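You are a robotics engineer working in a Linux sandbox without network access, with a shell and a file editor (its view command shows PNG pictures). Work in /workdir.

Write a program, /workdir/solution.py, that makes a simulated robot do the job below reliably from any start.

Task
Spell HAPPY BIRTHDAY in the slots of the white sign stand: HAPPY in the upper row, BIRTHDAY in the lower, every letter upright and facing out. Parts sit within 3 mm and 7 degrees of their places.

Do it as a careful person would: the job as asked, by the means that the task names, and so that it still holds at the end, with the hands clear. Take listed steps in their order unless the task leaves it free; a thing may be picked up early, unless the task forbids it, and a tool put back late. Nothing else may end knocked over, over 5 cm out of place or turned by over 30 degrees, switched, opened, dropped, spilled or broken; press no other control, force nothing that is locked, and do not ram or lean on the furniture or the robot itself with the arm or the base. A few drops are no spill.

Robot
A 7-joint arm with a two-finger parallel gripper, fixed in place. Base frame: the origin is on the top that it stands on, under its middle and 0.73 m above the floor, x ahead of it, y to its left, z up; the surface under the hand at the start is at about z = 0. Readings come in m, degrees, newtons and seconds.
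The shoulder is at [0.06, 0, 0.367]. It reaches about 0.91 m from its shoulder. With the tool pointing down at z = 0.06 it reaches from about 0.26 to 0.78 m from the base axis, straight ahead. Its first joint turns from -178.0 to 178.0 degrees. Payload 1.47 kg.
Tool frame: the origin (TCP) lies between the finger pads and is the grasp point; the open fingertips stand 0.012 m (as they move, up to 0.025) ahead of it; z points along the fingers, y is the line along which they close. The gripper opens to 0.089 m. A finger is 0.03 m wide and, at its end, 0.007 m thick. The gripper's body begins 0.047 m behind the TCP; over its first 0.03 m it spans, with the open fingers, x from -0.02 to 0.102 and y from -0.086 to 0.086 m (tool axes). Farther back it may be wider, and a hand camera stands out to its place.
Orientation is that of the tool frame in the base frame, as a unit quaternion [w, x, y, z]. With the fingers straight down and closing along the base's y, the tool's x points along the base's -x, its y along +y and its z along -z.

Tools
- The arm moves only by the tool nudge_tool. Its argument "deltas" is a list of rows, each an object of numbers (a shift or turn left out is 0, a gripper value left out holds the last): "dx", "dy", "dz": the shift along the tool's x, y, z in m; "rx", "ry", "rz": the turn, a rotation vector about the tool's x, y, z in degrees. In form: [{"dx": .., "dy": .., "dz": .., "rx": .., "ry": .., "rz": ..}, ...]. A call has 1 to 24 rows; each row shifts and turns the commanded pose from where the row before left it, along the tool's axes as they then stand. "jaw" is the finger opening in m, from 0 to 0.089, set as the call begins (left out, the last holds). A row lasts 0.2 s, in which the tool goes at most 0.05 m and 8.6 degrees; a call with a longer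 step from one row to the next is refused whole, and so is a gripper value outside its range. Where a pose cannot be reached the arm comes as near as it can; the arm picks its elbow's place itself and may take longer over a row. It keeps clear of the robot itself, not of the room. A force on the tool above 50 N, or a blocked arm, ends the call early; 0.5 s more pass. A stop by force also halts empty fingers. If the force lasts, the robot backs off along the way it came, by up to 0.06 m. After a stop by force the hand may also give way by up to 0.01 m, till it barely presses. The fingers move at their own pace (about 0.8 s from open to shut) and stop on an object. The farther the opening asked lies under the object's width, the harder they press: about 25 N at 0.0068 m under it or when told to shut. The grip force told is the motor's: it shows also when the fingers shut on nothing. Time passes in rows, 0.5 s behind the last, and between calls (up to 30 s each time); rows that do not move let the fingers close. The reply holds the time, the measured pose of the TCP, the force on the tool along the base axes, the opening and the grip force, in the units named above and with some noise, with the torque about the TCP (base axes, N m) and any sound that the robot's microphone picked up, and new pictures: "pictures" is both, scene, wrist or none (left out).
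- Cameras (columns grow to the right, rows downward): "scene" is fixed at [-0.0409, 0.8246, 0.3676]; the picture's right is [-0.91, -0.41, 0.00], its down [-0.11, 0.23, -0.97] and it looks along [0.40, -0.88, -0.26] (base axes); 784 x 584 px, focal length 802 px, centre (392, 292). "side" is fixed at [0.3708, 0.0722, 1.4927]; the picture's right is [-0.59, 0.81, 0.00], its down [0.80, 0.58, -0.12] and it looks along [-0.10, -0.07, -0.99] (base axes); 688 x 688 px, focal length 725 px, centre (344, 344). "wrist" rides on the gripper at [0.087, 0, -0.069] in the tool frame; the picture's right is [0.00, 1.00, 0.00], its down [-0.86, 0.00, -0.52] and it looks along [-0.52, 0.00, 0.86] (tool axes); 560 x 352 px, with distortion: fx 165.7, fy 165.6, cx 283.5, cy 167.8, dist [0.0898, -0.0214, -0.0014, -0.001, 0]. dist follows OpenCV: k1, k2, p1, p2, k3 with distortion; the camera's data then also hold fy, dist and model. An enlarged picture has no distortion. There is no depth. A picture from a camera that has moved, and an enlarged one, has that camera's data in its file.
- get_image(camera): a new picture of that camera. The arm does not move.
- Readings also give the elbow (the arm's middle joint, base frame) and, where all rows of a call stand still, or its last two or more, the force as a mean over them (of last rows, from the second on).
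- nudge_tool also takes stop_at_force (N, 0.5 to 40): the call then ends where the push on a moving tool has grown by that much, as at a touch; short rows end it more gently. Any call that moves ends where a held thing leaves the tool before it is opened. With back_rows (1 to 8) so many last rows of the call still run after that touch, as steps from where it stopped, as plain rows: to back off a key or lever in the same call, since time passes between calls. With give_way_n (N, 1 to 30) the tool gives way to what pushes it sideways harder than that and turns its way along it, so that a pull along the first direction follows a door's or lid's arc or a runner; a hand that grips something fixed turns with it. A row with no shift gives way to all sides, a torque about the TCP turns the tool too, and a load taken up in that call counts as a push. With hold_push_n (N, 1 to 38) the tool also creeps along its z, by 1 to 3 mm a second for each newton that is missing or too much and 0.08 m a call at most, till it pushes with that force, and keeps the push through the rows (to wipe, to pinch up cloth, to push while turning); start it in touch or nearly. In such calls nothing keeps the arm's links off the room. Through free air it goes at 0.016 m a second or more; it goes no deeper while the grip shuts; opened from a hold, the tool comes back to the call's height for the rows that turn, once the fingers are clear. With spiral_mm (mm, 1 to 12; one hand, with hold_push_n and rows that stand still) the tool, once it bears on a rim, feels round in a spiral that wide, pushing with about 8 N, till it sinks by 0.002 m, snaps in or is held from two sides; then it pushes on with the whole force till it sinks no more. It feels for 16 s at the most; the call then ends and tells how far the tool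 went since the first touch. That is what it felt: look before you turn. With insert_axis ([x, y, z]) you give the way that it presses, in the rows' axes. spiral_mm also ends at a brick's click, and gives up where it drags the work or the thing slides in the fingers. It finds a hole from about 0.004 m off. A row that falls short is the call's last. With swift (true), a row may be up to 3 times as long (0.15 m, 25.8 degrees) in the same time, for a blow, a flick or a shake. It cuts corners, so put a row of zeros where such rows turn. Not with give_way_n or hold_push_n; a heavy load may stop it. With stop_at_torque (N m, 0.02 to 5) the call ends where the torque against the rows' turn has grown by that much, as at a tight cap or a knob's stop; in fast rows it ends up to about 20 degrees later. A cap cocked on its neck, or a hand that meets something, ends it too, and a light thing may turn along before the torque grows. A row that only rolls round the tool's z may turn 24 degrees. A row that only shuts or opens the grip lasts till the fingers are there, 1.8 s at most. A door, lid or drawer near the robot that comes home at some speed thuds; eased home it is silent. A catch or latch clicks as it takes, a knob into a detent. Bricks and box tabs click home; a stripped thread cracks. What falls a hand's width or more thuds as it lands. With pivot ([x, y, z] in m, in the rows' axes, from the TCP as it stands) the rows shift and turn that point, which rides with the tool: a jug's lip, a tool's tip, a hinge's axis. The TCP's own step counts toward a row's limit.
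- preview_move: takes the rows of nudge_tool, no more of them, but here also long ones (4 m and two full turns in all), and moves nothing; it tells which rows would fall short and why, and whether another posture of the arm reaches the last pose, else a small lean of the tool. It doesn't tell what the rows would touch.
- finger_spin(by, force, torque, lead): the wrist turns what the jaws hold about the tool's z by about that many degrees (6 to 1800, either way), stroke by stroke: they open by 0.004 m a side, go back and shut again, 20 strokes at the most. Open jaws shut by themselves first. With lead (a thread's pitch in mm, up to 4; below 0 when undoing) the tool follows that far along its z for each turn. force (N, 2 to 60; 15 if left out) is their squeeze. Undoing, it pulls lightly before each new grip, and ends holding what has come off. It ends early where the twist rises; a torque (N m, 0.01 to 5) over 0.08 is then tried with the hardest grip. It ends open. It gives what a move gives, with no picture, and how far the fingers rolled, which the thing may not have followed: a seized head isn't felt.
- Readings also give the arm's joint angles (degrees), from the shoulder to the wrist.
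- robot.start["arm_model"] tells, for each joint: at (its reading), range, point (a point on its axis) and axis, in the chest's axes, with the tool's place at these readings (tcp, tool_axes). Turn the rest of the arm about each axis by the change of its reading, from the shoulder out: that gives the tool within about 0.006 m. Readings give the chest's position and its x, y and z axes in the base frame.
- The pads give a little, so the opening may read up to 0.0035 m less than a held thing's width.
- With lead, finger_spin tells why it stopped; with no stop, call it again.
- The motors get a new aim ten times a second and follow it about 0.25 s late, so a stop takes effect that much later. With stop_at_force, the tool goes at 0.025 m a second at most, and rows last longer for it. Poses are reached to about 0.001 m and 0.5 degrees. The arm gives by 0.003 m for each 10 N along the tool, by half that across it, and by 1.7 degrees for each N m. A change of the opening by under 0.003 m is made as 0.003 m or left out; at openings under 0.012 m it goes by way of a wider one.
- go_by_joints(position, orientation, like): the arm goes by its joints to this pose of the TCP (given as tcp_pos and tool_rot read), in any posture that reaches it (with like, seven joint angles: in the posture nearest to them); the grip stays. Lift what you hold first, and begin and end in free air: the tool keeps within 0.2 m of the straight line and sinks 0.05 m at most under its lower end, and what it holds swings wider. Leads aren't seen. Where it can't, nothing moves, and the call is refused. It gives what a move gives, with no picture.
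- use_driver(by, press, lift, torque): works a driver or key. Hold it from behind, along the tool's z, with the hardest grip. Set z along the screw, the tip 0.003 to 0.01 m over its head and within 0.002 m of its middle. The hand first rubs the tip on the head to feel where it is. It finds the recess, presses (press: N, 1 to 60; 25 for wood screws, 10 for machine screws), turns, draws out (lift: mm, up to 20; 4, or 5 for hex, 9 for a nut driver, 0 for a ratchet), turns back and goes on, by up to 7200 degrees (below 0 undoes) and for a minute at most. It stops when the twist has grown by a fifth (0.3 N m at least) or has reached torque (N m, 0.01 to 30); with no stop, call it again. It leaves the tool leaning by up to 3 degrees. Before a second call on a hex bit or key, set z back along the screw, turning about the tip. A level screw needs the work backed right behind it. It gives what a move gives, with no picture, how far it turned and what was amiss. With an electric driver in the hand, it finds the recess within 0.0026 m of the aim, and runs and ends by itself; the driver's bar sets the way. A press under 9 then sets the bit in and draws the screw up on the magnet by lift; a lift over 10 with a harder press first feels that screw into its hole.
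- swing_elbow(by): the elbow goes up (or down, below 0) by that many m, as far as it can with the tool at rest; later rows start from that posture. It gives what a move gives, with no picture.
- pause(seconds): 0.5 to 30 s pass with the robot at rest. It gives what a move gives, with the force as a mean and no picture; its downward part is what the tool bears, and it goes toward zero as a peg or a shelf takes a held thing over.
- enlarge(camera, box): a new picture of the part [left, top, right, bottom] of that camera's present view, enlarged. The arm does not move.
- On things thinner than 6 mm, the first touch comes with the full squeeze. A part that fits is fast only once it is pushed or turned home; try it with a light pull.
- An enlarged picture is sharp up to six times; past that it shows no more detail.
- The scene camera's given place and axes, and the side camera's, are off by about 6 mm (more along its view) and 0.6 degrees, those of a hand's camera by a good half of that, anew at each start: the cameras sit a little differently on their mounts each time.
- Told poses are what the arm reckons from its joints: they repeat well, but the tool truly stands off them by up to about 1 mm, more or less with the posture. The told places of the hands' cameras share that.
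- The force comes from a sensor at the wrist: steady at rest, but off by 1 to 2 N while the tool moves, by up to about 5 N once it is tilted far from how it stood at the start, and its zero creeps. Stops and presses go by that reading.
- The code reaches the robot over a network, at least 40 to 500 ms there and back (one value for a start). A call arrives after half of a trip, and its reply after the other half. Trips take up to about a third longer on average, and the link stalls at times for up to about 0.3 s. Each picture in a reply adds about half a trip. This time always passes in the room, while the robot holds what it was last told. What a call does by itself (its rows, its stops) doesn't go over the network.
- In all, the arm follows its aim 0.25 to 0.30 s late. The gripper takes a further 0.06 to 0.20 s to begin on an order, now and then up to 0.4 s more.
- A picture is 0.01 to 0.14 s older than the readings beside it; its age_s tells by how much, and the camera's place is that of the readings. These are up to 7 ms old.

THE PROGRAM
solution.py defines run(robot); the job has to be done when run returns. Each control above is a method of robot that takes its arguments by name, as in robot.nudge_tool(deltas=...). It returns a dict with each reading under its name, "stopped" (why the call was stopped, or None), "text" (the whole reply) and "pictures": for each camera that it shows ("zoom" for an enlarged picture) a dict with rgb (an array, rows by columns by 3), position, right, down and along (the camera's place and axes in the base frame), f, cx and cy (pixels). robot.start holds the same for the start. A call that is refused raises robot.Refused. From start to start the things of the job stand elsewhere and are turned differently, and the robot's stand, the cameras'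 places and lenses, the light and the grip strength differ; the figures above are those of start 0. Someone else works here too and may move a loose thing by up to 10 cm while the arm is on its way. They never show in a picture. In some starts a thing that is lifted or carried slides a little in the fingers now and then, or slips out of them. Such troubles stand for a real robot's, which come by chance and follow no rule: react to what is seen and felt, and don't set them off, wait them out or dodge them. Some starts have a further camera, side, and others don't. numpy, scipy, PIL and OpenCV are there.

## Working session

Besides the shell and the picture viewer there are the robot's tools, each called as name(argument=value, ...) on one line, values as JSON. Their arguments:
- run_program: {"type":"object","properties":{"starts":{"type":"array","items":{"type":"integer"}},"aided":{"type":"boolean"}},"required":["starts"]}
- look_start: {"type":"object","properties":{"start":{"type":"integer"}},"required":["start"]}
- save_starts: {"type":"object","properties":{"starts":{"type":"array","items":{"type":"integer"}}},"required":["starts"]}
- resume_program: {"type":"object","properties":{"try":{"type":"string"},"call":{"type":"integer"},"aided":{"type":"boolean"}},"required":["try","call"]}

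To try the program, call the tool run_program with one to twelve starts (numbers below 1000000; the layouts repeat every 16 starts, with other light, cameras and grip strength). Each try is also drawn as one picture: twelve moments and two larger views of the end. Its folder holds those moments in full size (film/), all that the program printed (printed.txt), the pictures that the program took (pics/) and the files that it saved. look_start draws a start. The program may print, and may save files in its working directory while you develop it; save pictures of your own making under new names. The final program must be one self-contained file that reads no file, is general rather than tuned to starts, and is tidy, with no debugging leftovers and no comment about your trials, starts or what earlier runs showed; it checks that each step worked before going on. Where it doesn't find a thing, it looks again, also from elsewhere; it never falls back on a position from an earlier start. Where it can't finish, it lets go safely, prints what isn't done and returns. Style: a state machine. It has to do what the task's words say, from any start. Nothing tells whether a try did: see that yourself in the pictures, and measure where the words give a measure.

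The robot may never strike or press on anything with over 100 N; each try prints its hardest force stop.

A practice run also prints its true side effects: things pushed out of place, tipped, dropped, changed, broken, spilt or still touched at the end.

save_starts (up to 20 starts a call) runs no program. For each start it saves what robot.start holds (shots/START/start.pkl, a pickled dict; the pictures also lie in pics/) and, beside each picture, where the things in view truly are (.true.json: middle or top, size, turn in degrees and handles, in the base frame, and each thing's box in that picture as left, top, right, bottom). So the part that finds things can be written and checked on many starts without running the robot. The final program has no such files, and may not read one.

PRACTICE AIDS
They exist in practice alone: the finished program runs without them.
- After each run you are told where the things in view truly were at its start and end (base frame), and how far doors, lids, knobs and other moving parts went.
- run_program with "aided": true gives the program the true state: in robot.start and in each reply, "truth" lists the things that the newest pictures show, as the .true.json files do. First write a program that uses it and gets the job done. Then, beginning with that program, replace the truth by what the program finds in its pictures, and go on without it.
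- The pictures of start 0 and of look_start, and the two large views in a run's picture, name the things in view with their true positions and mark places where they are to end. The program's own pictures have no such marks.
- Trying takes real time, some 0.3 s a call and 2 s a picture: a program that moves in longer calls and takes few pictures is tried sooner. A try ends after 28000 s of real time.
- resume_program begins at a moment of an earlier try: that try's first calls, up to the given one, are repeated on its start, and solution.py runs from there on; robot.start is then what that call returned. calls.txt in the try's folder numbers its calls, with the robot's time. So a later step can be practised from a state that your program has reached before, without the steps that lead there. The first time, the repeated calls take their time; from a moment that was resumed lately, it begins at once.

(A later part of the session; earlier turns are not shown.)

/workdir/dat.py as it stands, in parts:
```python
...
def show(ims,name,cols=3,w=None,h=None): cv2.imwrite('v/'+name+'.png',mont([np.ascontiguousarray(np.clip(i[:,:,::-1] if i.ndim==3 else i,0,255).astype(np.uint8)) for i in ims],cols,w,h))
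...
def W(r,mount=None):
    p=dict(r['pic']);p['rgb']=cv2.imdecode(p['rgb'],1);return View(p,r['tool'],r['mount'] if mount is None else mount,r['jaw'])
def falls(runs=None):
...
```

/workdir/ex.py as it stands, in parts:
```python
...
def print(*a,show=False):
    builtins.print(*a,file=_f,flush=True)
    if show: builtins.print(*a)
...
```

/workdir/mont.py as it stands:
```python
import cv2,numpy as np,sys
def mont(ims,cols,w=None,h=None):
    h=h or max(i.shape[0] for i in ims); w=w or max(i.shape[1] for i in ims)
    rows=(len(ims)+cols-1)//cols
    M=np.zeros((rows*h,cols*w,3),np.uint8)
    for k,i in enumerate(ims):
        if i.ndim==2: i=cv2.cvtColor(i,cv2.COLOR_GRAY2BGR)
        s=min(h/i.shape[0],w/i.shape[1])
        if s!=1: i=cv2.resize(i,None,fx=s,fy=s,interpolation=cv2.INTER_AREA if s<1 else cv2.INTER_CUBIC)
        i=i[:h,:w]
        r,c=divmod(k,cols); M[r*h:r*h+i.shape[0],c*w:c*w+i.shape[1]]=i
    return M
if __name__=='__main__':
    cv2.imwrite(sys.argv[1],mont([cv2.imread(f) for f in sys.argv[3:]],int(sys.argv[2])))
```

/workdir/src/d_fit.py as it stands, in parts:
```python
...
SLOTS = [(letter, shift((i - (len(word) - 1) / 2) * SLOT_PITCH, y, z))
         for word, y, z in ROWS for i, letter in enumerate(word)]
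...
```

```bash
cd /workdir && cat src/d_read.py src/e_arm.py src/f_plan.py
```

```text
# ---------------------------------------------------------------- reading letters

# The strokes of the capitals, as runs of points "xy" on a grid from 0 to 8, y down.
STROKES = {
    "A": "08 20 60 88, 16 76", "B": "64 82 81 60 00 08 68 87 85 64 04", "C": "82 81 60 20 01 07 28 68 87 86",
    "D": "00 08 68 87 81 60 00", "E": "70 10 18 78, 14 74", "F": "70 10 18, 14 74",
    "G": "82 81 60 20 01 07 28 88 84 64", "H": "00 08, 80 88, 04 84", "I": "40 48", "J": "80 87 58 38 07",
    "K": "00 08, 80 34 88", "L": "10 18 78", "M": "08 00 46 80 88", "N": "08 00 88 80",
    "O": "20 01 07 28 68 87 81 60 20", "P": "08 00 60 81 83 64 04", "Q": "89 58 87 81 50 30 01 07 38 58",
    "R": "08 00 60 81 83 64 04, 64 85 88", "S": "81 50 30 01 02 86 87 58 38 07", "T": "00 80, 40 48",
    "U": "00 07 38 58 87 80", "V": "00 48 80", "W": "00 28 41 68 80", "X": "00 88, 80 08",
    "Y": "00 45 80, 45 48", "Z": "00 80 08 88"}
# Where a tile bears its letter: a frame with x to the right, y down and z into the face, and the letter's height.
PRINTS = [(shift(0, -TILE[1], 0.0055) @ turn(x=-90), 0.030), (shift(z=TILE[2]) @ turn(x=180), 0.0095)]
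# The turns that leave a tile's shape as it was.
SYMMETRIES = [np.eye(4), turn(z=180), turn(x=180), turn(y=180)]
GLYPH_HEIGHT = 40


def details(ink):
    """A picture of ink without its finest grain and its broad shading."""
    return cv2.GaussianBlur(ink, (0, 0), 0.5) - 0.85 * cv2.GaussianBlur(ink, (0, 0), 2.5)


def glyph(strokes, size):
    """A bold, narrow capital with a small margin."""
    fine = np.zeros((184, 112), np.float32)
    for run in strokes.split(","):
        points = (np.array([[int(digit) for digit in point] for point in run.split()]) - 4) * size + [56, 92]
        cv2.polylines(fine, [np.rint(points).astype(np.int32)], False, 1, 23)
    fine = cv2.dilate(fine, np.ones((7, 9), np.uint8))
    return details(cv2.GaussianBlur(cv2.resize(fine, None, fx=0.25, fy=0.25, interpolation=cv2.INTER_AREA),
                                    (0, 0), 0.7))


GLYPHS = {letter: [glyph(strokes, size) for size in ([(9, 13)] if letter in "MW" else [(5.4, 16.3), (6.1, 16.3)])]
          for letter, strokes in STROKES.items()}


def read_print(views, frame, height, boxes):
    """For each letter, how strongly the sharpest view speaks for (above 0) or against it being at this place."""
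    down, across = np.meshgrid(np.arange(-25.5, 26), np.arange(-16.5, 17), indexing="ij")
    points = apply(frame, np.stack([across, down, 0 * down], -1) * height / GLYPH_HEIGHT)
    best, sharpness = None, 0
    for view in views:
        eye = apply(inv(frame), view.eye)
        facing = -unit(eye)[2]
        pixels = view.focal * height * facing / np.linalg.norm(eye)
        if facing > 0.3 and pixels > sharpness and view.shows(points[5:-5:3, 5:-5:3], boxes).mean() > 0.9:
            best, sharpness = view, pixels
    if best is None:
        return np.zeros(len(GLYPHS))
    patch = best.colours(points)
    ground = np.median(np.concatenate([patch[6:-6, :4], patch[6:-6, -4:]], 1), axis=(0, 1))
    ink = np.linalg.norm(patch - ground, axis=-1).astype(np.float32)
    inked = min(ink[6:-6, 6:-6].std() / (6 + 0.06 * np.linalg.norm(ground)), 1)
    ink = details(ink)
    alike = np.array([max(cv2.matchTemplate(ink, shape, cv2.TM_CCOEFF_NORMED).max() for shape in shapes)
                      for shapes in GLYPHS.values()])
    return (alike * inked - 0.5) * min(sharpness / 40, 1)


def read_tile(views, frame, boxes, turns=SYMMETRIES):
    """For each letter: how well it suits the tile at this pose, and the pose with the front and top that it implies."""
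    scores = np.array([sum(read_print(views, frame @ flip @ place, height, boxes) for place, height in PRINTS)
                       for flip in turns])
    return {letter: (column.max(), frame @ turns[column.argmax()]) for letter, column in zip(GLYPHS, scores.T)}


# ---------------------------------------------------------------- moving

TRAVEL_Z = 0.19
SQUEEZE = 0.008


class Setback(Exception):
    """A step did not work out."""


class Dropped(Exception):
    """The tile has left the fingers."""


class Arm:
    """Keeps track of the arm's state and turns poses into calls."""

    def __init__(self, robot):
        self.robot = robot
        self.shut_to = None
        self.note(robot.start)
        self.aim = self.tool
        self.lens = robot.start["pictures"]["wrist"]
        self.mount = inv(self.tool) @ camera_pose(self.lens)

    def note(self, reply):
        self.tool = shift(*reply["tcp_pos"])
        self.tool[:3, :3] = Rotation.from_quat(np.roll(reply["tool_rot"], -1)).as_matrix()
        self.joints = np.array(reply["joint angles"], float)
        self.jaw, self.stopped = reply["grip_width"], reply.get("stopped")
        if self.holding and self.jaw < self.shut_to + 0.002:
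            self.shut_to, self.aim = None, self.tool
            raise Dropped

    @property
    def holding(self):
        return self.shut_to is not None

    def arrived(self, target):
        """Whether the last move ended at its target; if not, the next one starts from where the tool is."""
        distance, angle = apart(self.tool, target)
        reached = not self.stopped and distance < 0.002 and angle < 1.5
        self.aim = target if reached else self.tool
        return reached

    def rows(self, targets, step):
        rows, now = [], self.aim
        for target in targets:
            distance, angle = apart(now, target)
            count = int(np.ceil(max(distance / step, angle / min(8.0, 400 * step), 1)))
            travel, spin = (target[:3, 3] - now[:3, 3]) / count, rotation_of(inv(now) @ target) / count
            for _ in range(count):
                along = now[:3, :3].T @ travel
                rows.append(dict(zip(("dx", "dy", "dz", "rx", "ry", "rz"), map(float, [*along, *spin]))))
                now = now @ pose(along, spin)
        return rows

    def line(self, *targets, step=0.02, **options):
        """Move straight through the poses; tell whether the last one was reached."""
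        rows = self.rows(targets, step)
        for done in range(0, len(rows), 24):
            self.note(self.robot.nudge_tool(deltas=rows[done:done + 24], **options))
            if self.stopped:
                break
        return self.arrived(targets[-1])

    def open(self, jaw):
        self.shut_to = None
        self.line(self.aim, jaw=float(jaw))

    def grab(self, width):
        """Shut the fingers; tell whether they hold something of about this width."""
        self.line(self.aim, jaw=float(width - SQUEEZE))
        if -0.0055 < self.jaw - width < 0.002:
            self.shut_to = width - SQUEEZE
        return self.holding

    def jump(self, target, like, splits=4):
        """Go by the joints to a pose; a way that is refused or swings wide is taken in halves."""
        if splits == 0 or bow(self.joints, like) < 0.14:
            quaternion = np.roll(Rotation.from_matrix(target[:3, :3]).as_quat(), 1)
            try:
                self.note(self.robot.go_by_joints(position=target[:3, 3].tolist(), orientation=quaternion.tolist(),
                                                  like=like.tolist()))
                return self.arrived(target)
            except self.robot.Refused:
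                if splits == 0:
                    return False
        middle = (self.joints + like) / 2
        return self.jump(tool_at(middle), middle, splits - 1) and self.jump(target, like, splits - 1)

    def travel(self, target, like):
        """Go by the joints to a pose, in the given posture; tell whether it was reached."""
        stops = [self.joints, *turning_stops(self.joints, like), like]
        legs = [route(start, end) for start, end in zip(stops, stops[1:])]
        if any(leg is None for leg in legs):
            return False
        way = [joints for leg in legs for joints in leg]
        return all(self.jump(tool_at(joints), joints) for joints in way[:-1]) and self.jump(target, like)

    def visit(self, paths, like=None):
        """Travel to the first pose of whichever path suits the arm best, and return that path or None."""
        options = []
        for rank, path in enumerate(paths):
            costs, starts = plan(path)
            costs = costs + 4 * rank + 0.06 * np.abs(starts - (self.joints if like is None else like)).max(1)
            options += [(costs[i], starts[i], path) for i in np.argsort(costs)[:12:4]]
            if any(option[0] < 45 + 4 * rank for option in options):
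                break
        for _, joints, path in sorted(options, key=first)[:6]:
            if self.travel(path[0], joints):
                return path
        return None

    def look(self, points=None):
        """A view from the wrist camera, enlarged to hold the given points."""
        size = np.array(self.lens["rgb"].shape[1::-1])
        box = np.array([[0, 0], size], float)
        if points is not None:
            local = apply(inv(self.tool @ self.mount), points)
            flat = local[:, :2] / np.maximum(local[:, 2:], 0.01)
            square = np.minimum((flat ** 2).sum(1, keepdims=True), 3)
            k1, k2 = self.lens["dist"][:2]
            pixels = flat * (1 + k1 * square + k2 * square ** 2) * self.lens["f"] + [self.lens["cx"], self.lens["cy"]]
            box = np.array([np.clip(pixels.min(0), 0, size - 40), np.clip(pixels.max(0), 40, size)])
        picture = self.robot.enlarge(camera="wrist", box=box.ravel().tolist())["pictures"]["zoom"]
        return View(picture, self.tool, self.mount, self.jaw)


# ---------------------------------------------------------------- where to put the hand

# The camera, its strut and the box on the back of the gripper.
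HAND_BOXES = [(shift(0.085, 0, -0.07), np.array([0.02, 0.018, 0.023])),
              (shift(0.055, 0, -0.11), np.array([0.02, 0.01, 0.025])),
              (shift(-0.045, 0, -0.11), np.array([0.01, 0.02, 0.02]))]
PICK_JAW, RELEASE_JAW = 0.034, 0.021
PICK_RISE, PLACE_RISE = 0.051, 0.072


def hand_points(jaw):
    """Points all over the hand, in the tool frame."""
    return np.concatenate([apply(frame, np.r_[face_points(half, 0.007)[0], corners(half)])
                           for frame, half in [*gripper_boxes(jaw), *HAND_BOXES]])


def clearance(points, boxes):
    """How far the points keep from the table and the boxes, up to 0.02; below 0 where one lies inside."""
    low, high = points.min(0) - 0.02, points.max(0) + 0.02
    least = min(points[:, 2].min(), 0.02)
    for frame, half in boxes:
        reach = np.abs(frame[:3, :3]) @ half
        if (frame[:3, 3] + reach > low).all() and (frame[:3, 3] - reach < high).all():
            least = min(least, (np.abs((points - frame[:3, 3]) @ frame[:3, :3]) - half).max(1).min())
    return least


def vantages(target, azimuth, distance, height, tilts=(0,), swings=(0, 25, -25)):
    """Paths of one pose each, from which the camera looks at a place from the given side."""
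    camera = target @ turn(z=azimuth) @ shift(distance)
    return [[camera @ turn(z=swing) @ shift(-0.087, 0, height) @ DOWN @ turn(y=-tilt)]
            for tilt in tilts for swing in swings]


def approaches(tool, rise):
    """Paths (entry, hover, tool) from the travelling height to a pose. `rise` leads from that pose to the hover."""
    hover = shift(*rise) @ tool
    outward = unit(hover[:2, 3] - SHOULDER[:2])
    return [[shift(*outward * offset) @ at_height(hover, max(TRAVEL_Z, hover[2, 3])), hover, tool]
            for offset in (0, -0.04, 0.06, -0.08, -0.14)]


def least_cost(paths):
    best = np.inf
    for path in paths:
        best = min(best, path_cost(path))
        if best < 40:
            break
    return best


def top_grips(tilt, side):
    """Tool poses in a tile's frame that take it by its faces from above, each with its drawback."""
    return [(3 * abs(tilt) + 5000 * abs(aside) + 6000 * higher,
             shift(aside, 0, 0.014 + higher) @ turn(z=side) @ DOWN @ turn(y=tilt) @ shift(z=-0.01))
            for aside in (0, 0.004, -0.004) for higher in (0, 0.007, 0.013)]


def tightness(gap):
    """The drawback of passing things at this distance."""
    return np.inf if gap < 0.002 else 15000 * max(0.0055 - gap, 0)


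def best_grip(start, end, boxes):
    """The top grip that suits best for taking a tile from one pose to another among the boxes, or None."""
    picking, holding = hand_points(PICK_JAW), hand_points(2 * TILE[1])
    best, lowest = None, 700
    for tilt, side in itertools.product((0, 8, -8, 16, -16, 24, -24, 32, -32), (0, 180)):
        if 3 * abs(tilt) + 30 > lowest:
            break
        cost, grip = min(((drawback + tightness(min(clearance(apply(start @ grip, picking), boxes),
                                                    clearance(apply(end @ grip, holding), boxes))), grip)
                          for drawback, grip in top_grips(tilt, side)), key=first)
        for frame, rise in ((start, PICK_RISE), (end, PLACE_RISE)):
            if cost < lowest:
                cost += least_cost(approaches(frame @ grip, frame[:3, 2] * rise))
        if cost < lowest:
            best, lowest = grip, cost
    return best
```

```bash
cd /workdir && cat src/g_job.py dev/log.py dev/drops.py dat.py
```

```text
# ---------------------------------------------------------------- the job

OVERVIEWS = [[shift(SHOULDER[0]) @ turn(z=azimuth) @ shift(radius, 0, height) @ DOWN @ turn(y=21)
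              for azimuth in azimuths]
             for radius, height, azimuths in ((0.39, 0.385, (-60, -20, 20, 60)), (0.46, 0.3, (75, 38, 0, -38, -75)))]
# Where to aim, from the middle of a slot, in one go after the other.
NUDGES = np.array([(0, 0), (0.8, 0), (-0.8, 0), (0, 1), (0, -1), (0, 0), (1.5, 0), (-1.5, 0), (0.8, 1.2), (-0.8, -1.2),
                   (0.8, -1.2), (-0.8, 1.2), (2.2, 0), (-2.2, 0), (0, 2), (0, -2)]) / 1000
MAX_SETBACKS = 8


class State(enum.Enum):
    """Each state is handled by the method of Job that bears its name."""

    SURVEY = enum.auto()
    TAKE_STOCK = enum.auto()
    CHOOSE = enum.auto()
    PICK = enum.auto()
    CARRY = enum.auto()
    INSERT = enum.auto()
    CHECK = enum.auto()
    SEARCH = enum.auto()
    INSPECT = enum.auto()
    FINISH = enum.auto()
    DONE = enum.auto()


class Tile:
    """What is known of a tile. Its frame is None while it is held or lost."""

    def __init__(self, frame=None, palette=(), reading=None):
        self.frame, self.palette, self.reading = frame, list(palette), reading
        self.place = None
        self.seated = False
        self.setbacks = 0


class Job:
    def __init__(self, robot):
        self.arm = Arm(robot)
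        self.stand, self.boards, self.tiles = None, [], []
        self.overview = []
        self.tile = self.hold = self.path = None
        self.rounds = dict.fromkeys(State, 0)

    def run(self):
        state = State.SURVEY
        while state is not State.DONE:
            self.rounds[state] += 1
            try:
                state = getattr(self, state.name.lower())()
            except Dropped:
                self.tile.setbacks += 1
                state = State.SEARCH
            except Setback as setback:
                print("setback", setback)
                state = State.FINISH

    # ------------------------------------------------------------ what is known

    def things(self, but=None):
        """Boxes that fill all known things."""
        return [*ROBOT_BOXES, *placed(self.stand, STAND_BOXES),
                *(box for board in self.boards for box in placed(board, BOARD_BOXES)),
                *((tile.frame, TILE) for tile in self.tiles if tile.frame is not None and tile is not but)]

    def stand_model(self):
        return StandModel([SEATS[tile.place] for tile in self.tiles if tile.seated])

    def move_stand(self, frame):
        self.stand = pose((*frame[:2, 3], 0), (0, 0, heading(frame)))
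        for tile in self.tiles:
            if tile.seated:
                tile.frame = self.stand @ SEATS[tile.place]

    def refit(self, views, frame, spread, but=None):
        """Fit a tile near a pose: its frame, how well it fits, and its colours."""
        boxes = grown(self.things(but), 0.0003)
        palette = palette_at(views, frame, boxes)[:3]
        if not palette:
            return frame, 0.0, palette
        return (*fit(views, BlockModel(palette), frame, spread, boxes)[:2], palette)

    # ------------------------------------------------------------ looking

    def look_over(self, tools):
        return [self.arm.look() for tool in tools if self.arm.visit([[tool]], like=np.zeros(7))]

    def find_stand(self, views):
        """Look at the likely places from four sides. The first success also tells how the camera sits."""
        mount_spread = [0.002, 0.002, 0.003, 0.4, 0.4, 0.4] if self.stand is None else [0] * 6
        for score, frame in stand_candidates(views):
            close = [self.arm.look(bounds(placed(frame, STAND_BOXES), 0.01)) for azimuth in (0, 90, 180, 270)
                     if score > 0.25 and self.arm.visit([*vantages(frame, azimuth, 0.15, 0.21, (8,), (0, 30, -30)),
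                                                         *vantages(frame, azimuth, 0.06, 0.21)])]
            if len(close) >= 2:
                frame, support, change = fit(close, self.stand_model(), frame, [0.005, 0.005, 0, 0, 0, 2],
                                             mount_spread=mount_spread)
                if support > 0.55:
                    self.arm.mount = self.arm.mount @ change
                    for view in views:
                        view.mount = self.arm.mount
                    self.move_stand(frame)
                    return True
        return False

    def read_board(self, board, slant):
        """Look at a board from both sides; keep it and its tiles if it holds any."""
        views = [self.arm.look(bounds([(board @ rack @ shift(z=0.02), half + 0.004 + [0, 0, 0.022])], 0.005))
                 for azimuth in (slant - 90, slant + 90)
                 if self.arm.visit(vantages(board, azimuth, 0.17, 0.2, (15, 0), (0, 25, -25, 70, -70)))
                 for rack, half in RACKS]
        found = {}
        for spread in (0.006, 0.003):
            for i, pocket in enumerate(POCKETS):
                boxes = placed(board, RACKS + [(other, TILE + spread / 2) for other in POCKETS if other is not pocket])
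                palette = palette_at(views, board @ pocket, boxes)[:3]
                if palette and i not in found:
                    frame, support, _ = fit(views, BlockModel(palette), board @ pocket,
                                            [spread, spread, 0.002, 1.5, 1.5, 3], boxes)
                    reading = read_tile(views, frame, boxes, SYMMETRIES[:2])
                    if support > 0.5 and max(score for score, _ in reading.values()) > 0.1:
                        found[i] = Tile(frame, palette, reading)
            if len(found) < 3:
                return
            board = overlay(np.array([POCKETS[i][:3, 3] for i in found]),
                            np.array([tile.frame[:3, 3] for tile in found.values()]))
        self.boards.append(board)
        self.tiles += found.values()

    def assign(self):
        """Give each place the tile that reads most like its letter; tell whether all places have one."""
        if not self.tiles:
            return False
        scores = np.array([[tile.reading[letter][0] - max(score for score, _ in tile.reading.values())
                            for tile in self.tiles] for letter, _ in SLOTS])
        for place, i in zip(*linear_sum_assignment(-np.maximum(scores, -0.05))):
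            if scores[place, i] > -0.03:
                self.tiles[i].place, self.tiles[i].frame = place, self.tiles[i].reading[SLOTS[place][0]][1]
        return sum(tile.place is not None for tile in self.tiles) == len(SLOTS)

    def sight(self):
        """Measure the held tile and the stand from one camera pose; return the slot's frame as seen from here."""
        arm, slot = self.arm, self.stand @ SLOTS[self.tile.place][1]
        held = arm.tool @ self.hold
        view = arm.look(bounds([(held, TILE)], 0.01))
        held, support, _ = self.refit([view], held, [0.004, 0.0007, 0.004, 0.5, 4, 0.5])
        if support > 0.4:
            self.hold = inv(arm.tool) @ held
        view = arm.look(bounds([(slot, np.array([0.06, 0.05, 0]))]))
        for off, twist in ((0.0015, 0.4), (0.008, 3)):
            stand, support, _ = fit([view], self.stand_model(), self.stand, [off, off, 0.001, 0.15, 0.15, twist],
                                    [(held, TILE + 0.001)])
            if support > 0.6:
                self.move_stand(stand)
                return stand @ SLOTS[self.tile.place][1]
        return None

    # ------------------------------------------------------------ the states

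    def survey(self):
        if self.rounds[State.SURVEY] > 4:
            return State.FINISH
        self.overview = self.look_over(OVERVIEWS[(self.rounds[State.SURVEY] - 1) % 2])
        return State.TAKE_STOCK if self.find_stand(self.overview) else State.SURVEY

    def take_stock(self):
        self.boards, self.tiles = [], []
        for score, board in board_candidates(self.overview):
            if len(self.boards) < 2 and score > 0.2:
                self.read_board(board, slant=(0, 20, -20)[(self.rounds[State.TAKE_STOCK] - 1) % 3])
        return State.CHOOSE if self.assign() or self.rounds[State.SURVEY] >= 3 else State.SURVEY

    def choose(self):
        waiting = [tile for tile in self.tiles
                   if tile.place is not None and not tile.seated and tile.setbacks < MAX_SETBACKS]
        if not waiting:
            return State.INSPECT
        self.tile = min(waiting, key=lambda tile: tile.place)
        return State.SEARCH if self.tile.frame is None else State.PICK

    def pick(self):
        arm, tile = self.arm, self.tile
        grip = best_grip(tile.frame, self.stand @ SEATS[tile.place], self.things(tile))
        path = None if grip is None else arm.visit(approaches(tile.frame @ grip, tile.frame[:3, 2] * PICK_RISE))
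        if path is None or not arm.line(path[1], jaw=PICK_JAW):
            raise Setback("the tile cannot be reached")
        view = arm.look(bounds([(tile.frame, TILE)], 0.025))
        frame, support, _ = self.refit([view], tile.frame, [0.003, 0.003, 0.0005, 0.7, 0.7, 2], tile)
        if support < 0.5:
            arm.line(path[0])
            tile.frame = None
            return State.SEARCH
        tile.frame, hover = frame, frame @ shift(z=PICK_RISE) @ grip
        if not (arm.line(hover, frame @ grip, step=0.01, stop_at_force=6) and arm.grab(2 * TILE[1])):
            raise Setback("the tile was not gripped")
        tile.frame, self.hold = None, inv(grip)
        if not arm.line(hover, path[0]):
            raise Setback("the tile was not lifted")
        return State.CARRY

    def carry(self):
        seat = self.stand @ SEATS[self.tile.place]
        self.path = self.arm.visit(approaches(seat @ inv(self.hold), seat[:3, 2] * PLACE_RISE))
        if self.path is None or not self.arm.line(self.path[1], step=0.015):
            raise Setback("the slot cannot be reached")
        return State.INSERT

    def insert(self):
        arm = self.arm
        for nudge in NUDGES:
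            slot = self.sight()
            if slot is None:
                raise Setback("the stand is not seen")

            def sunk(depth):
                return slot @ shift(*nudge, TILE[2] - depth) @ inv(self.hold)

            hover = sunk(SLOT_DEPTH - PLACE_RISE)
            if arm.line(hover, sunk(-0.003), step=0.012, stop_at_force=5):
                arm.line(sunk(0.005), step=0.001, stop_at_force=3)
                if not arm.stopped:
                    arm.line(sunk(SLOT_DEPTH - 0.0005), step=0.0015, stop_at_force=4)
            depth = -apply(inv(slot) @ arm.tool @ self.hold, [0, 0, -TILE[2]])[2]
            if depth > (0.0065 if arm.stopped else 0.003):
                arm.open(RELEASE_JAW)
                self.tile.seated, self.tile.frame = True, self.stand @ SEATS[self.tile.place]
                arm.line(hover, step=0.015)
                return State.CHECK
            arm.line(hover, step=0.015)
        raise Setback("the tile does not go in")

    def check(self):
        tile = self.tile
        view = self.arm.look(bounds([(tile.frame, TILE)], 0.025))
        self.arm.line(self.path[0])
        frame, support, _ = self.refit([view], tile.frame, [0.001, 0.001, 0.002, 3, 2, 1.5], tile)
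        return State.CHOOSE

    def search(self):
        self.look_over(OVERVIEWS[0])
        self.tile.setbacks = MAX_SETBACKS
        return State.CHOOSE

    def inspect(self):
        for x in (-0.07, 0.07):
            middle = self.stand @ shift(x)
            if self.arm.visit(vantages(middle, -90, 0.15, 0.2, (15, 0), (0, 25, -25, 70, -70))):
                self.arm.look(bounds([(middle @ shift(z=0.055), np.array([0.085, 0.045, 0.055]))]))
        return State.FINISH

    def finish(self):
        return State.DONE


def run(robot):
    Job(robot).run()


# ================= DEV
import pickle,builtins,time,traceback,sys
np.set_printoptions(suppress=True,precision=2,linewidth=200)
_f=open('log.txt','w');LOG=[];G={'state':'','truth':[],'n':0}
def say(*a,show=False):
    builtins.print(*a,file=_f,flush=True)
    if show: builtins.print(*a)
def tp(t): return pose(t['centre'],[0,0,t['yaw']])
def err(A,B):
    E=inv(A)@B;return np.r_[E[:3,3]*1000,rotation_of(E)].round(1)
class Spy:
    def __init__(s,robot): s.r=robot;s.start=robot.start;s.Refused=robot.Refused
    def __getattr__(s,name):
        def call(**k):
            G['n']+=1;r=getattr(s.r,name)(**k)
            if name=='enlarge':
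                G['truth']=r.get('truth',[]);a=G['job'].arm;p=dict(r['pictures']['zoom']);p['rgb']=cv2.imencode('.jpg',p['rgb'],[cv2.IMWRITE_JPEG_QUALITY,97,cv2.IMWRITE_JPEG_SAMPLING_FACTOR,0x111111])[1];j=G['job']
                LOG.append(dict(tag=G['state'],n=G['n'],pic=p,truth=G['truth'],tool=a.tool,mount=a.mount,jaw=a.jaw,stand=j.stand,boards=list(j.boards),hold=j.hold,place=j.tile and j.tile.place,tiles=[dict(frame=t.frame,palette=t.palette,place=t.place,seated=t.seated) for t in j.tiles]))
            else:
                G['reply']=r
                if r.get('stopped') or k.get('stop_at_force',9)<=4: say('   ',G['n'],name,r.get('stopped'),r['tcp_pos'],'F',r['ft_force'],'T',r['torque'],r['grip_width'])
            return r
        return call
_fit=fit
def fit(views,model,frame,spread,*a,**k):
    out=_fit(views,model,frame,spread,*a,**k);F=out[0];name='sign' if isinstance(model,StandModel) else 'letter';T=[t for t in G['truth'] if name in t['name']];e=''
    if T:
        t=min(T,key=lambda t:np.linalg.norm(t['centre'][:2]-F[:2,3]));P=tp(t)
        if name=='sign': P[2,3]=0
        if abs(heading(inv(P)@F))>90: P=P@turn(z=180)
        e=(err(P,F),t['tilt'])
    say('    fit',len(LOG)-1,name,len(views),'sup %.2f'%out[1],'moved',err(frame,F),'vs truth',*e);return out
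def _wrap(name):
    old=getattr(Job,name)
    def new(s):
        G['state']=name;t=s.tile;say(G['n'],'t',G.get('reply',{}).get('time_s'),name.upper(),t and t.place,s.arm.joints.round())
        try: return old(s)
        except Exception as e:
            say('  !!',G['n'],name,t and t.place,type(e).__name__,e,s.arm.tool[:3,3],show=True);raise
    setattr(Job,name,new)
for _s in State:
    if _s.name!='DONE': _wrap(_s.name.lower())
def run(robot):
    G['job']=job=Job(Spy(robot))
    try: job.run()
    except Exception: traceback.print_exc(file=sys.stdout)
    finally:
        pickle.dump(LOG,open('log.pkl','wb'));say('end',G['n'],G['reply']['time_s'],sum(t.seated for t in job.tiles),[t.setbacks for t in job.tiles if t.setbacks],show=True)

dice=np.random.default_rng(1)
def _carry(s):
    arm=s.arm;tile=s.tile;seat=s.stand@SEATS[tile.place];a=arm.tool[:3,3];G['state']='dropping'
    for _ in range(20):
        u=dice.choice([0.05,0.3,0.6,0.9,1.0]);P=shift(*((seat[:2,3]-a[:2])*u+dice.normal(0,.015,2)))@arm.tool
        if arm.visit([[P@turn(z=d)] for d in dice.permutation([0,30,-30,60,-60])]): break
    v=dice.normal(0,.03,2);arm.shut_to=None;arm.line(shift(*v)@arm.aim@turn(*dice.normal(0,4,3)),step=.012,jaw=.02);arm.open(JAW_MAX)
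    G['state']='overview';s.look_over(OVERVIEWS[0]);T=[t for r in LOG[-4:] for t in r['truth'] if t['name']=='letter tile']
    new=[t for t in T if not any(u.frame is not None and np.linalg.norm(u.frame[:3,3]-t['centre'])<.008 for u in s.tiles)]
    tile.setbacks=99
    if not new: say('unseen',tile.place,show=True);return State.CHOOSE
    t=min(new,key=lambda t:np.linalg.norm(t['centre']-arm.tool[:3,3]) if 0 else np.linalg.norm(t['centre'][:2]-P[:2,3]));say('fell',tile.place,t['centre'],t['tilt'],t['foot_top_z'],len(new))
    c=shift(*(t['centre'][:2]+dice.normal(0,.004,2)));G['state']='close';az=np.degrees(np.arctan2(c[1,3],c[0,3]-.06))
    for k in(45,135,225,315):
        if arm.visit([*vantages(c,az+k,.13,.17,(10,),(0,30,-30)),*vantages(c,az+k,.07,.17)]): arm.look(bounds([(c@shift(z=.03),np.array([.05,.05,.03]))]))
    for u in new: s.tiles.append(Tile(tp(u)))
    return State.CHOOSE
Job.carry=_carry
Job.inspect=lambda s:State.FINISH
_pick=Job.pick
def _p(s):
    try: return _pick(s)
    except Setback:
        s.arm.open(.04);s.arm.line(at_height(s.arm.tool,.19));s.tile.setbacks=99;return State.CHOOSE
Job.pick=_p
def _s(s): s.tile.setbacks=99;return State.CHOOSE
Job.search=_s
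import pickle,glob,time,os,numpy as np,cv2
from mont import mont
for _f in sorted(glob.glob('src/[a-d]*.py')): exec(compile(open(_f).read(),_f,'exec'))
np.set_printoptions(suppress=True,precision=2,linewidth=200)
RUNS=['runs/012_start4']+sorted(glob.glob('runs/013_*'))
def L(run): return pickle.load(open(run+'/log.pkl','rb'))
def show(ims,name,cols=3,w=None,h=None): cv2.imwrite('v/'+name+'.png',mont([np.ascontiguousarray(np.clip(i[:,:,::-1] if i.ndim==3 else i,0,255).astype(np.uint8)) for i in ims],cols,w,h))
def told(log):
    m=inv(log[0]['tool'])@camera_pose(log[0]['pic']);return m
def V(r,mount): return View(r['pic'],r['tool'],mount,r['jaw'])
def tp(t): return pose(t['centre'],[0,0,t['yaw']])
def T0(run):
    import json
    return [t for f in glob.glob('shots/%d/pics/*.true.json'%(int(run.split('start')[1])%16)) for t in json.load(open(f))['things']]
def stand_truth(run):
    S=tp([x for x in T0(run) if x['name']=='sign stand'][0]);S[2,3]=0;return S
def err(A,B):
    E=inv(A)@B;return np.r_[E[:3,3]*1000,rotation_of(E)]
def calib(log,run):
    m=told(log);S=stand_truth(run)@pose([0.003,-0.003,0],[0,0,1.5]);vs=[V(r,m) for r in log if r['tag']=='cal']
    S,sup,ch=fit(vs,StandModel(),S,[.005,.005,.0007,.1,.1,2],(),[.002,.002,.003,.4,.4,.4])
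    return S,sup,m@ch,ch,len(vs)
def draw(view,model,frame,boxes=(),scale=1):
    im=cv2.resize(view.image,None,fx=scale,fy=scale,interpolation=cv2.INTER_CUBIC);s=model.edges(apply(inv(frame),view.eye));P=apply(frame,s[:,0]);ok=view.shows(P,[*placed(frame,model.boxes),*boxes])
    for u in view.project(P[ok])*scale-0.5: cv2.circle(im,(int(u[0]*16),int(u[1]*16)),16,(255,0,255),-1,cv2.LINE_8,4)
    return im
for _f in sorted(glob.glob('src/[e-z]*.py')): exec(compile(open(_f).read(),_f,'exec'))
def W(r,mount=None):
    p=dict(r['pic']);p['rgb']=cv2.imdecode(p['rgb'],1);return View(p,r['tool'],r['mount'] if mount is None else mount,r['jaw'])
def falls(runs=None):
    out=[]
    for run in runs or sorted(glob.glob('runs/020_*')):
        log=L(run);ref=log[:4];txt=[l for l in open(run+'/log.txt') if l.startswith('fell')]
        for l in txt:
            import re
            place=int(l.split()[1]);c=np.array(eval(re.search(r'\[.*?\]',l)[0]));ov=[r for r in log if r['tag']=='overview' and r['place']==place];cl=[r for r in log if r['tag']=='close' and r['place']==place]
            t=min([t for r in cl+ov for t in r['truth'] if 'letter' in t['name']],key=lambda t:np.linalg.norm(t['centre']-c))
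            out.append(dict(run=run,place=place,truth=t,over=ov,close=cl,ref=ref,first=log[:4],tile=[x for x in ov[0]['tiles'] if x['place']==place][0]));ref=ov
    return out
def things_of(r): return [*ROBOT_BOXES,*placed(r['stand'],STAND_BOXES),*(b for B in r['boards'] for b in placed(B,BOARD_BOXES)),*((t['frame'],TILE) for t in r['tiles'] if t['frame'] is not None and (t['place'] is not None or len(t['palette'])))]
```

```bash
cd /workdir && python3 - <<'E'
from dat import *
F=falls()
for i,f in enumerate(F):
    t=f['truth'];print(i,f['run'][-7:],f['place'],SLOTS[f['place']][0],np.round(t['centre'],3),'tilt',t['tilt'],'yaw',t['yaw'],t['foot_top_z'],len(f['over']),len(f['close']),[np.round(p).astype(int).tolist() for p in f['tile']['palette']])
print(F[0]['truth'])
ims=[]
for f in F:
    if SLOTS[f['place']][0]=='D':
        ims+=[W(r).image for r in f['close']]
show(ims,'dcases',4,400,250)
E
```

```text
0 start12 0 B [ 0.27 -0.31  0.07] tilt 90 yaw -96.0 [0.066, 0.078] 4 4 [[36, 51, 73], [46, 70, 95], [133, 124, 104]]
1 start12 1 I [ 0.14 -0.08  0.01] tilt 90 yaw -81.0 [0.0, 0.012] 4 3 [[52, 34, 62], [55, 36, 66], [56, 35, 56]]
2 start12 2 R [ 0.3  -0.04  0.01] tilt 90 yaw -9.0 [0.009, 0.021] 4 4 [[126, 67, 69], [117, 59, 61], [117, 60, 65]]
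3 start12 3 T [ 0.17 -0.1   0.01] tilt 90 yaw 95.0 [0.0, 0.024] 4 4 [[27, 70, 63], [39, 65, 51], [30, 75, 68]]
4 start12 4 H [ 0.24 -0.4   0.02] tilt 73 yaw 20.0 [0.0, 0.035] 4 4 [[101, 28, 18], [91, 25, 15], [106, 28, 17]]
5 start12 5 D [ 0.28 -0.52  0.01] tilt 90 yaw -28.0 [0.009, 0.021] 4 4 [[125, 106, 76], [138, 118, 82], [97, 87, 66]]
6 start12 7 Y [ 0.23 -0.46  0.04] tilt 0 yaw -152.0 [0.019, 0.071] 4 4 [[45, 75, 33], [40, 68, 29], [47, 79, 31]]
7 start12 8 H [ 0.25 -0.12  0.03] tilt 90 yaw 172.0 [0.024, 0.036] 4 4 [[118, 37, 23], [150, 130, 99], [105, 26, 17]]
8 start12 9 A [ 0.27 -0.11  0.04] tilt 90 yaw 175.0 [0.024, 0.052] 4 4 [[129, 62, 22], [137, 66, 25], [120, 58, 19]]
9 start12 10 P [ 0.34 -0.21  0.01] tilt 90 yaw -5.0 [0.0, 0.012] 4 4 [[122, 93, 21], [137, 103, 23], [101, 79, 19]]
10 start12 11 P [ 0.46 -0.11  0.01] tilt 90 yaw -175.0 [0.0, 0.012] 4 4 [[124, 93, 19], [140, 106, 23], [112, 91, 25]]
11 start12 12 Y [ 0.24 -0.05  0.02] tilt 99 yaw 67.0 [0.0, 0.033] 4 4 [[39, 70, 27], [46, 81, 32], [40, 71, 32]]
12 start14 1 I [ 0.29 -0.01  0.04] tilt 19 yaw -89.0 [0.009, 0.062] 4 4 [[79, 49, 83], [71, 44, 75], [62, 37, 57]]
13 start14 2 R [ 0.18 -0.31  0.04] tilt 90 yaw 98.0 [0.024, 0.052] 4 4 [[123, 64, 64], [123, 62, 64], [146, 73, 76]]
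14 start14 3 T [ 0.28 -0.2   0.09] tilt 0 yaw 120.0 [0.066, 0.118] 4 4 [[39, 93, 79], [35, 83, 71], [44, 70, 55]]
15 start14 4 H [ 0.33 -0.46  0.04] tilt 30 yaw -107.0 [0.008, 0.068] 4 4 [[143, 37, 24], [147, 39, 26], [131, 36, 24]]
16 start14 5 D [ 0.15 -0.39  0.01] tilt 90 yaw -81.0 [0.0, 0.012] 4 4 [[147, 126, 95], [149, 126, 90], [174, 152, 113]]
17 start14 6 A [ 0.38 -0.49  0.01] tilt 90 yaw -173.0 [0.009, 0.021] 4 4 [[179, 86, 32], [154, 74, 25], [179, 86, 32]]
18 start14 8 H [ 0.14 -0.13  0.01] tilt 90 yaw -15.0 [0.0, 0.012] 4 4 [[123, 30, 19], [131, 42, 26], [126, 32, 21]]
19 start14 11 P [ 0.41 -0.01  0.03] tilt 111 yaw -179.0 [0.009, 0.054] 4 4 [[125, 91, 19], [126, 91, 19], [136, 103, 25]]
20 start14 12 Y [0.34 0.07 0.01] tilt 90 yaw 115.0 [0.009, 0.021] 4 4 [[41, 71, 28], [43, 74, 29], [52, 83, 36]]
21 _start9 0 B [ 0.32 -0.54  0.02] tilt 90 yaw 175.0 [0.009, 0.037] 4 4 [[46, 72, 104], [46, 75, 101], [43, 71, 94]]
22 _start9 1 I [ 0.28 -0.07  0.01] tilt 90 yaw 4.0 [0.0, 0.012] 4 4 [[68, 47, 83], [76, 53, 93], [64, 45, 71]]
23 _start9 2 R [ 0.3  -0.07  0.02] tilt 105 yaw 137.0 [0.0, 0.032] 4 4 [[136, 76, 82], [133, 73, 79], [131, 72, 82]]
24 _start9 3 T [0.34 0.   0.01] tilt 104 yaw -15.0 [0.0, 0.025] 4 4 [[43, 113, 100], [38, 99, 89], [42, 81, 66]]
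25 _start9 4 H [0.49 0.04 0.01] tilt 90 yaw -69.0 [0.009, 0.021] 4 4 [[116, 38, 25], [124, 35, 23], [130, 38, 26]]
26 _start9 5 D [ 0.36 -0.5   0.04] tilt 0 yaw -122.0 [0.019, 0.071] 4 4 [[125, 112, 80], [132, 119, 86], [136, 130, 101]]
27 _start9 6 A [ 0.26 -0.02  0.01] tilt 90 yaw -113.0 [0.0, 0.012] 4 4 [[143, 75, 28], [159, 83, 32], [134, 70, 25]]
28 _start9 7 Y [ 0.54 -0.36  0.01] tilt 90 yaw -65.0 [0.0, 0.028] 4 4 [[44, 89, 38], [49, 97, 42], [47, 92, 42]]
29 _start9 8 H [ 0.27 -0.53  0.03] tilt 90 yaw -91.0 [0.019, 0.031] 4 4 [[120, 34, 24], [126, 36, 25], [104, 30, 19]]
30 _start9 9 A [ 0.33 -0.25  0.09] tilt 0 yaw -28.0 [0.066, 0.118] 4 4 [[149, 79, 29], [155, 82, 31], [142, 73, 26]]
31 _start9 10 P [0.42 0.06 0.03] tilt 90 yaw -163.0 [0.019, 0.031] 4 4 [[130, 106, 25], [142, 116, 28], [138, 117, 31]]
32 _start9 11 P [ 0.39 -0.33  0.02] tilt 112 yaw -160.0 [0.0, 0.031] 4 4 [[124, 100, 24], [135, 108, 25], [139, 118, 30]]
33 _start9 12 Y [ 0.37 -0.28  0.05] tilt 4 yaw -124.0 [0.023, 0.077] 4 4 [[52, 98, 45], [50, 95, 44], [44, 80, 33]]
{'name': 'letter tile', 'centre': [0.27, -0.312, 0.072], 'size': [0.028, 0.012, 0.052], 'yaw': -96.0, 'tilt': 90, 'foot_top_z': [0.066, 0.078]}
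```

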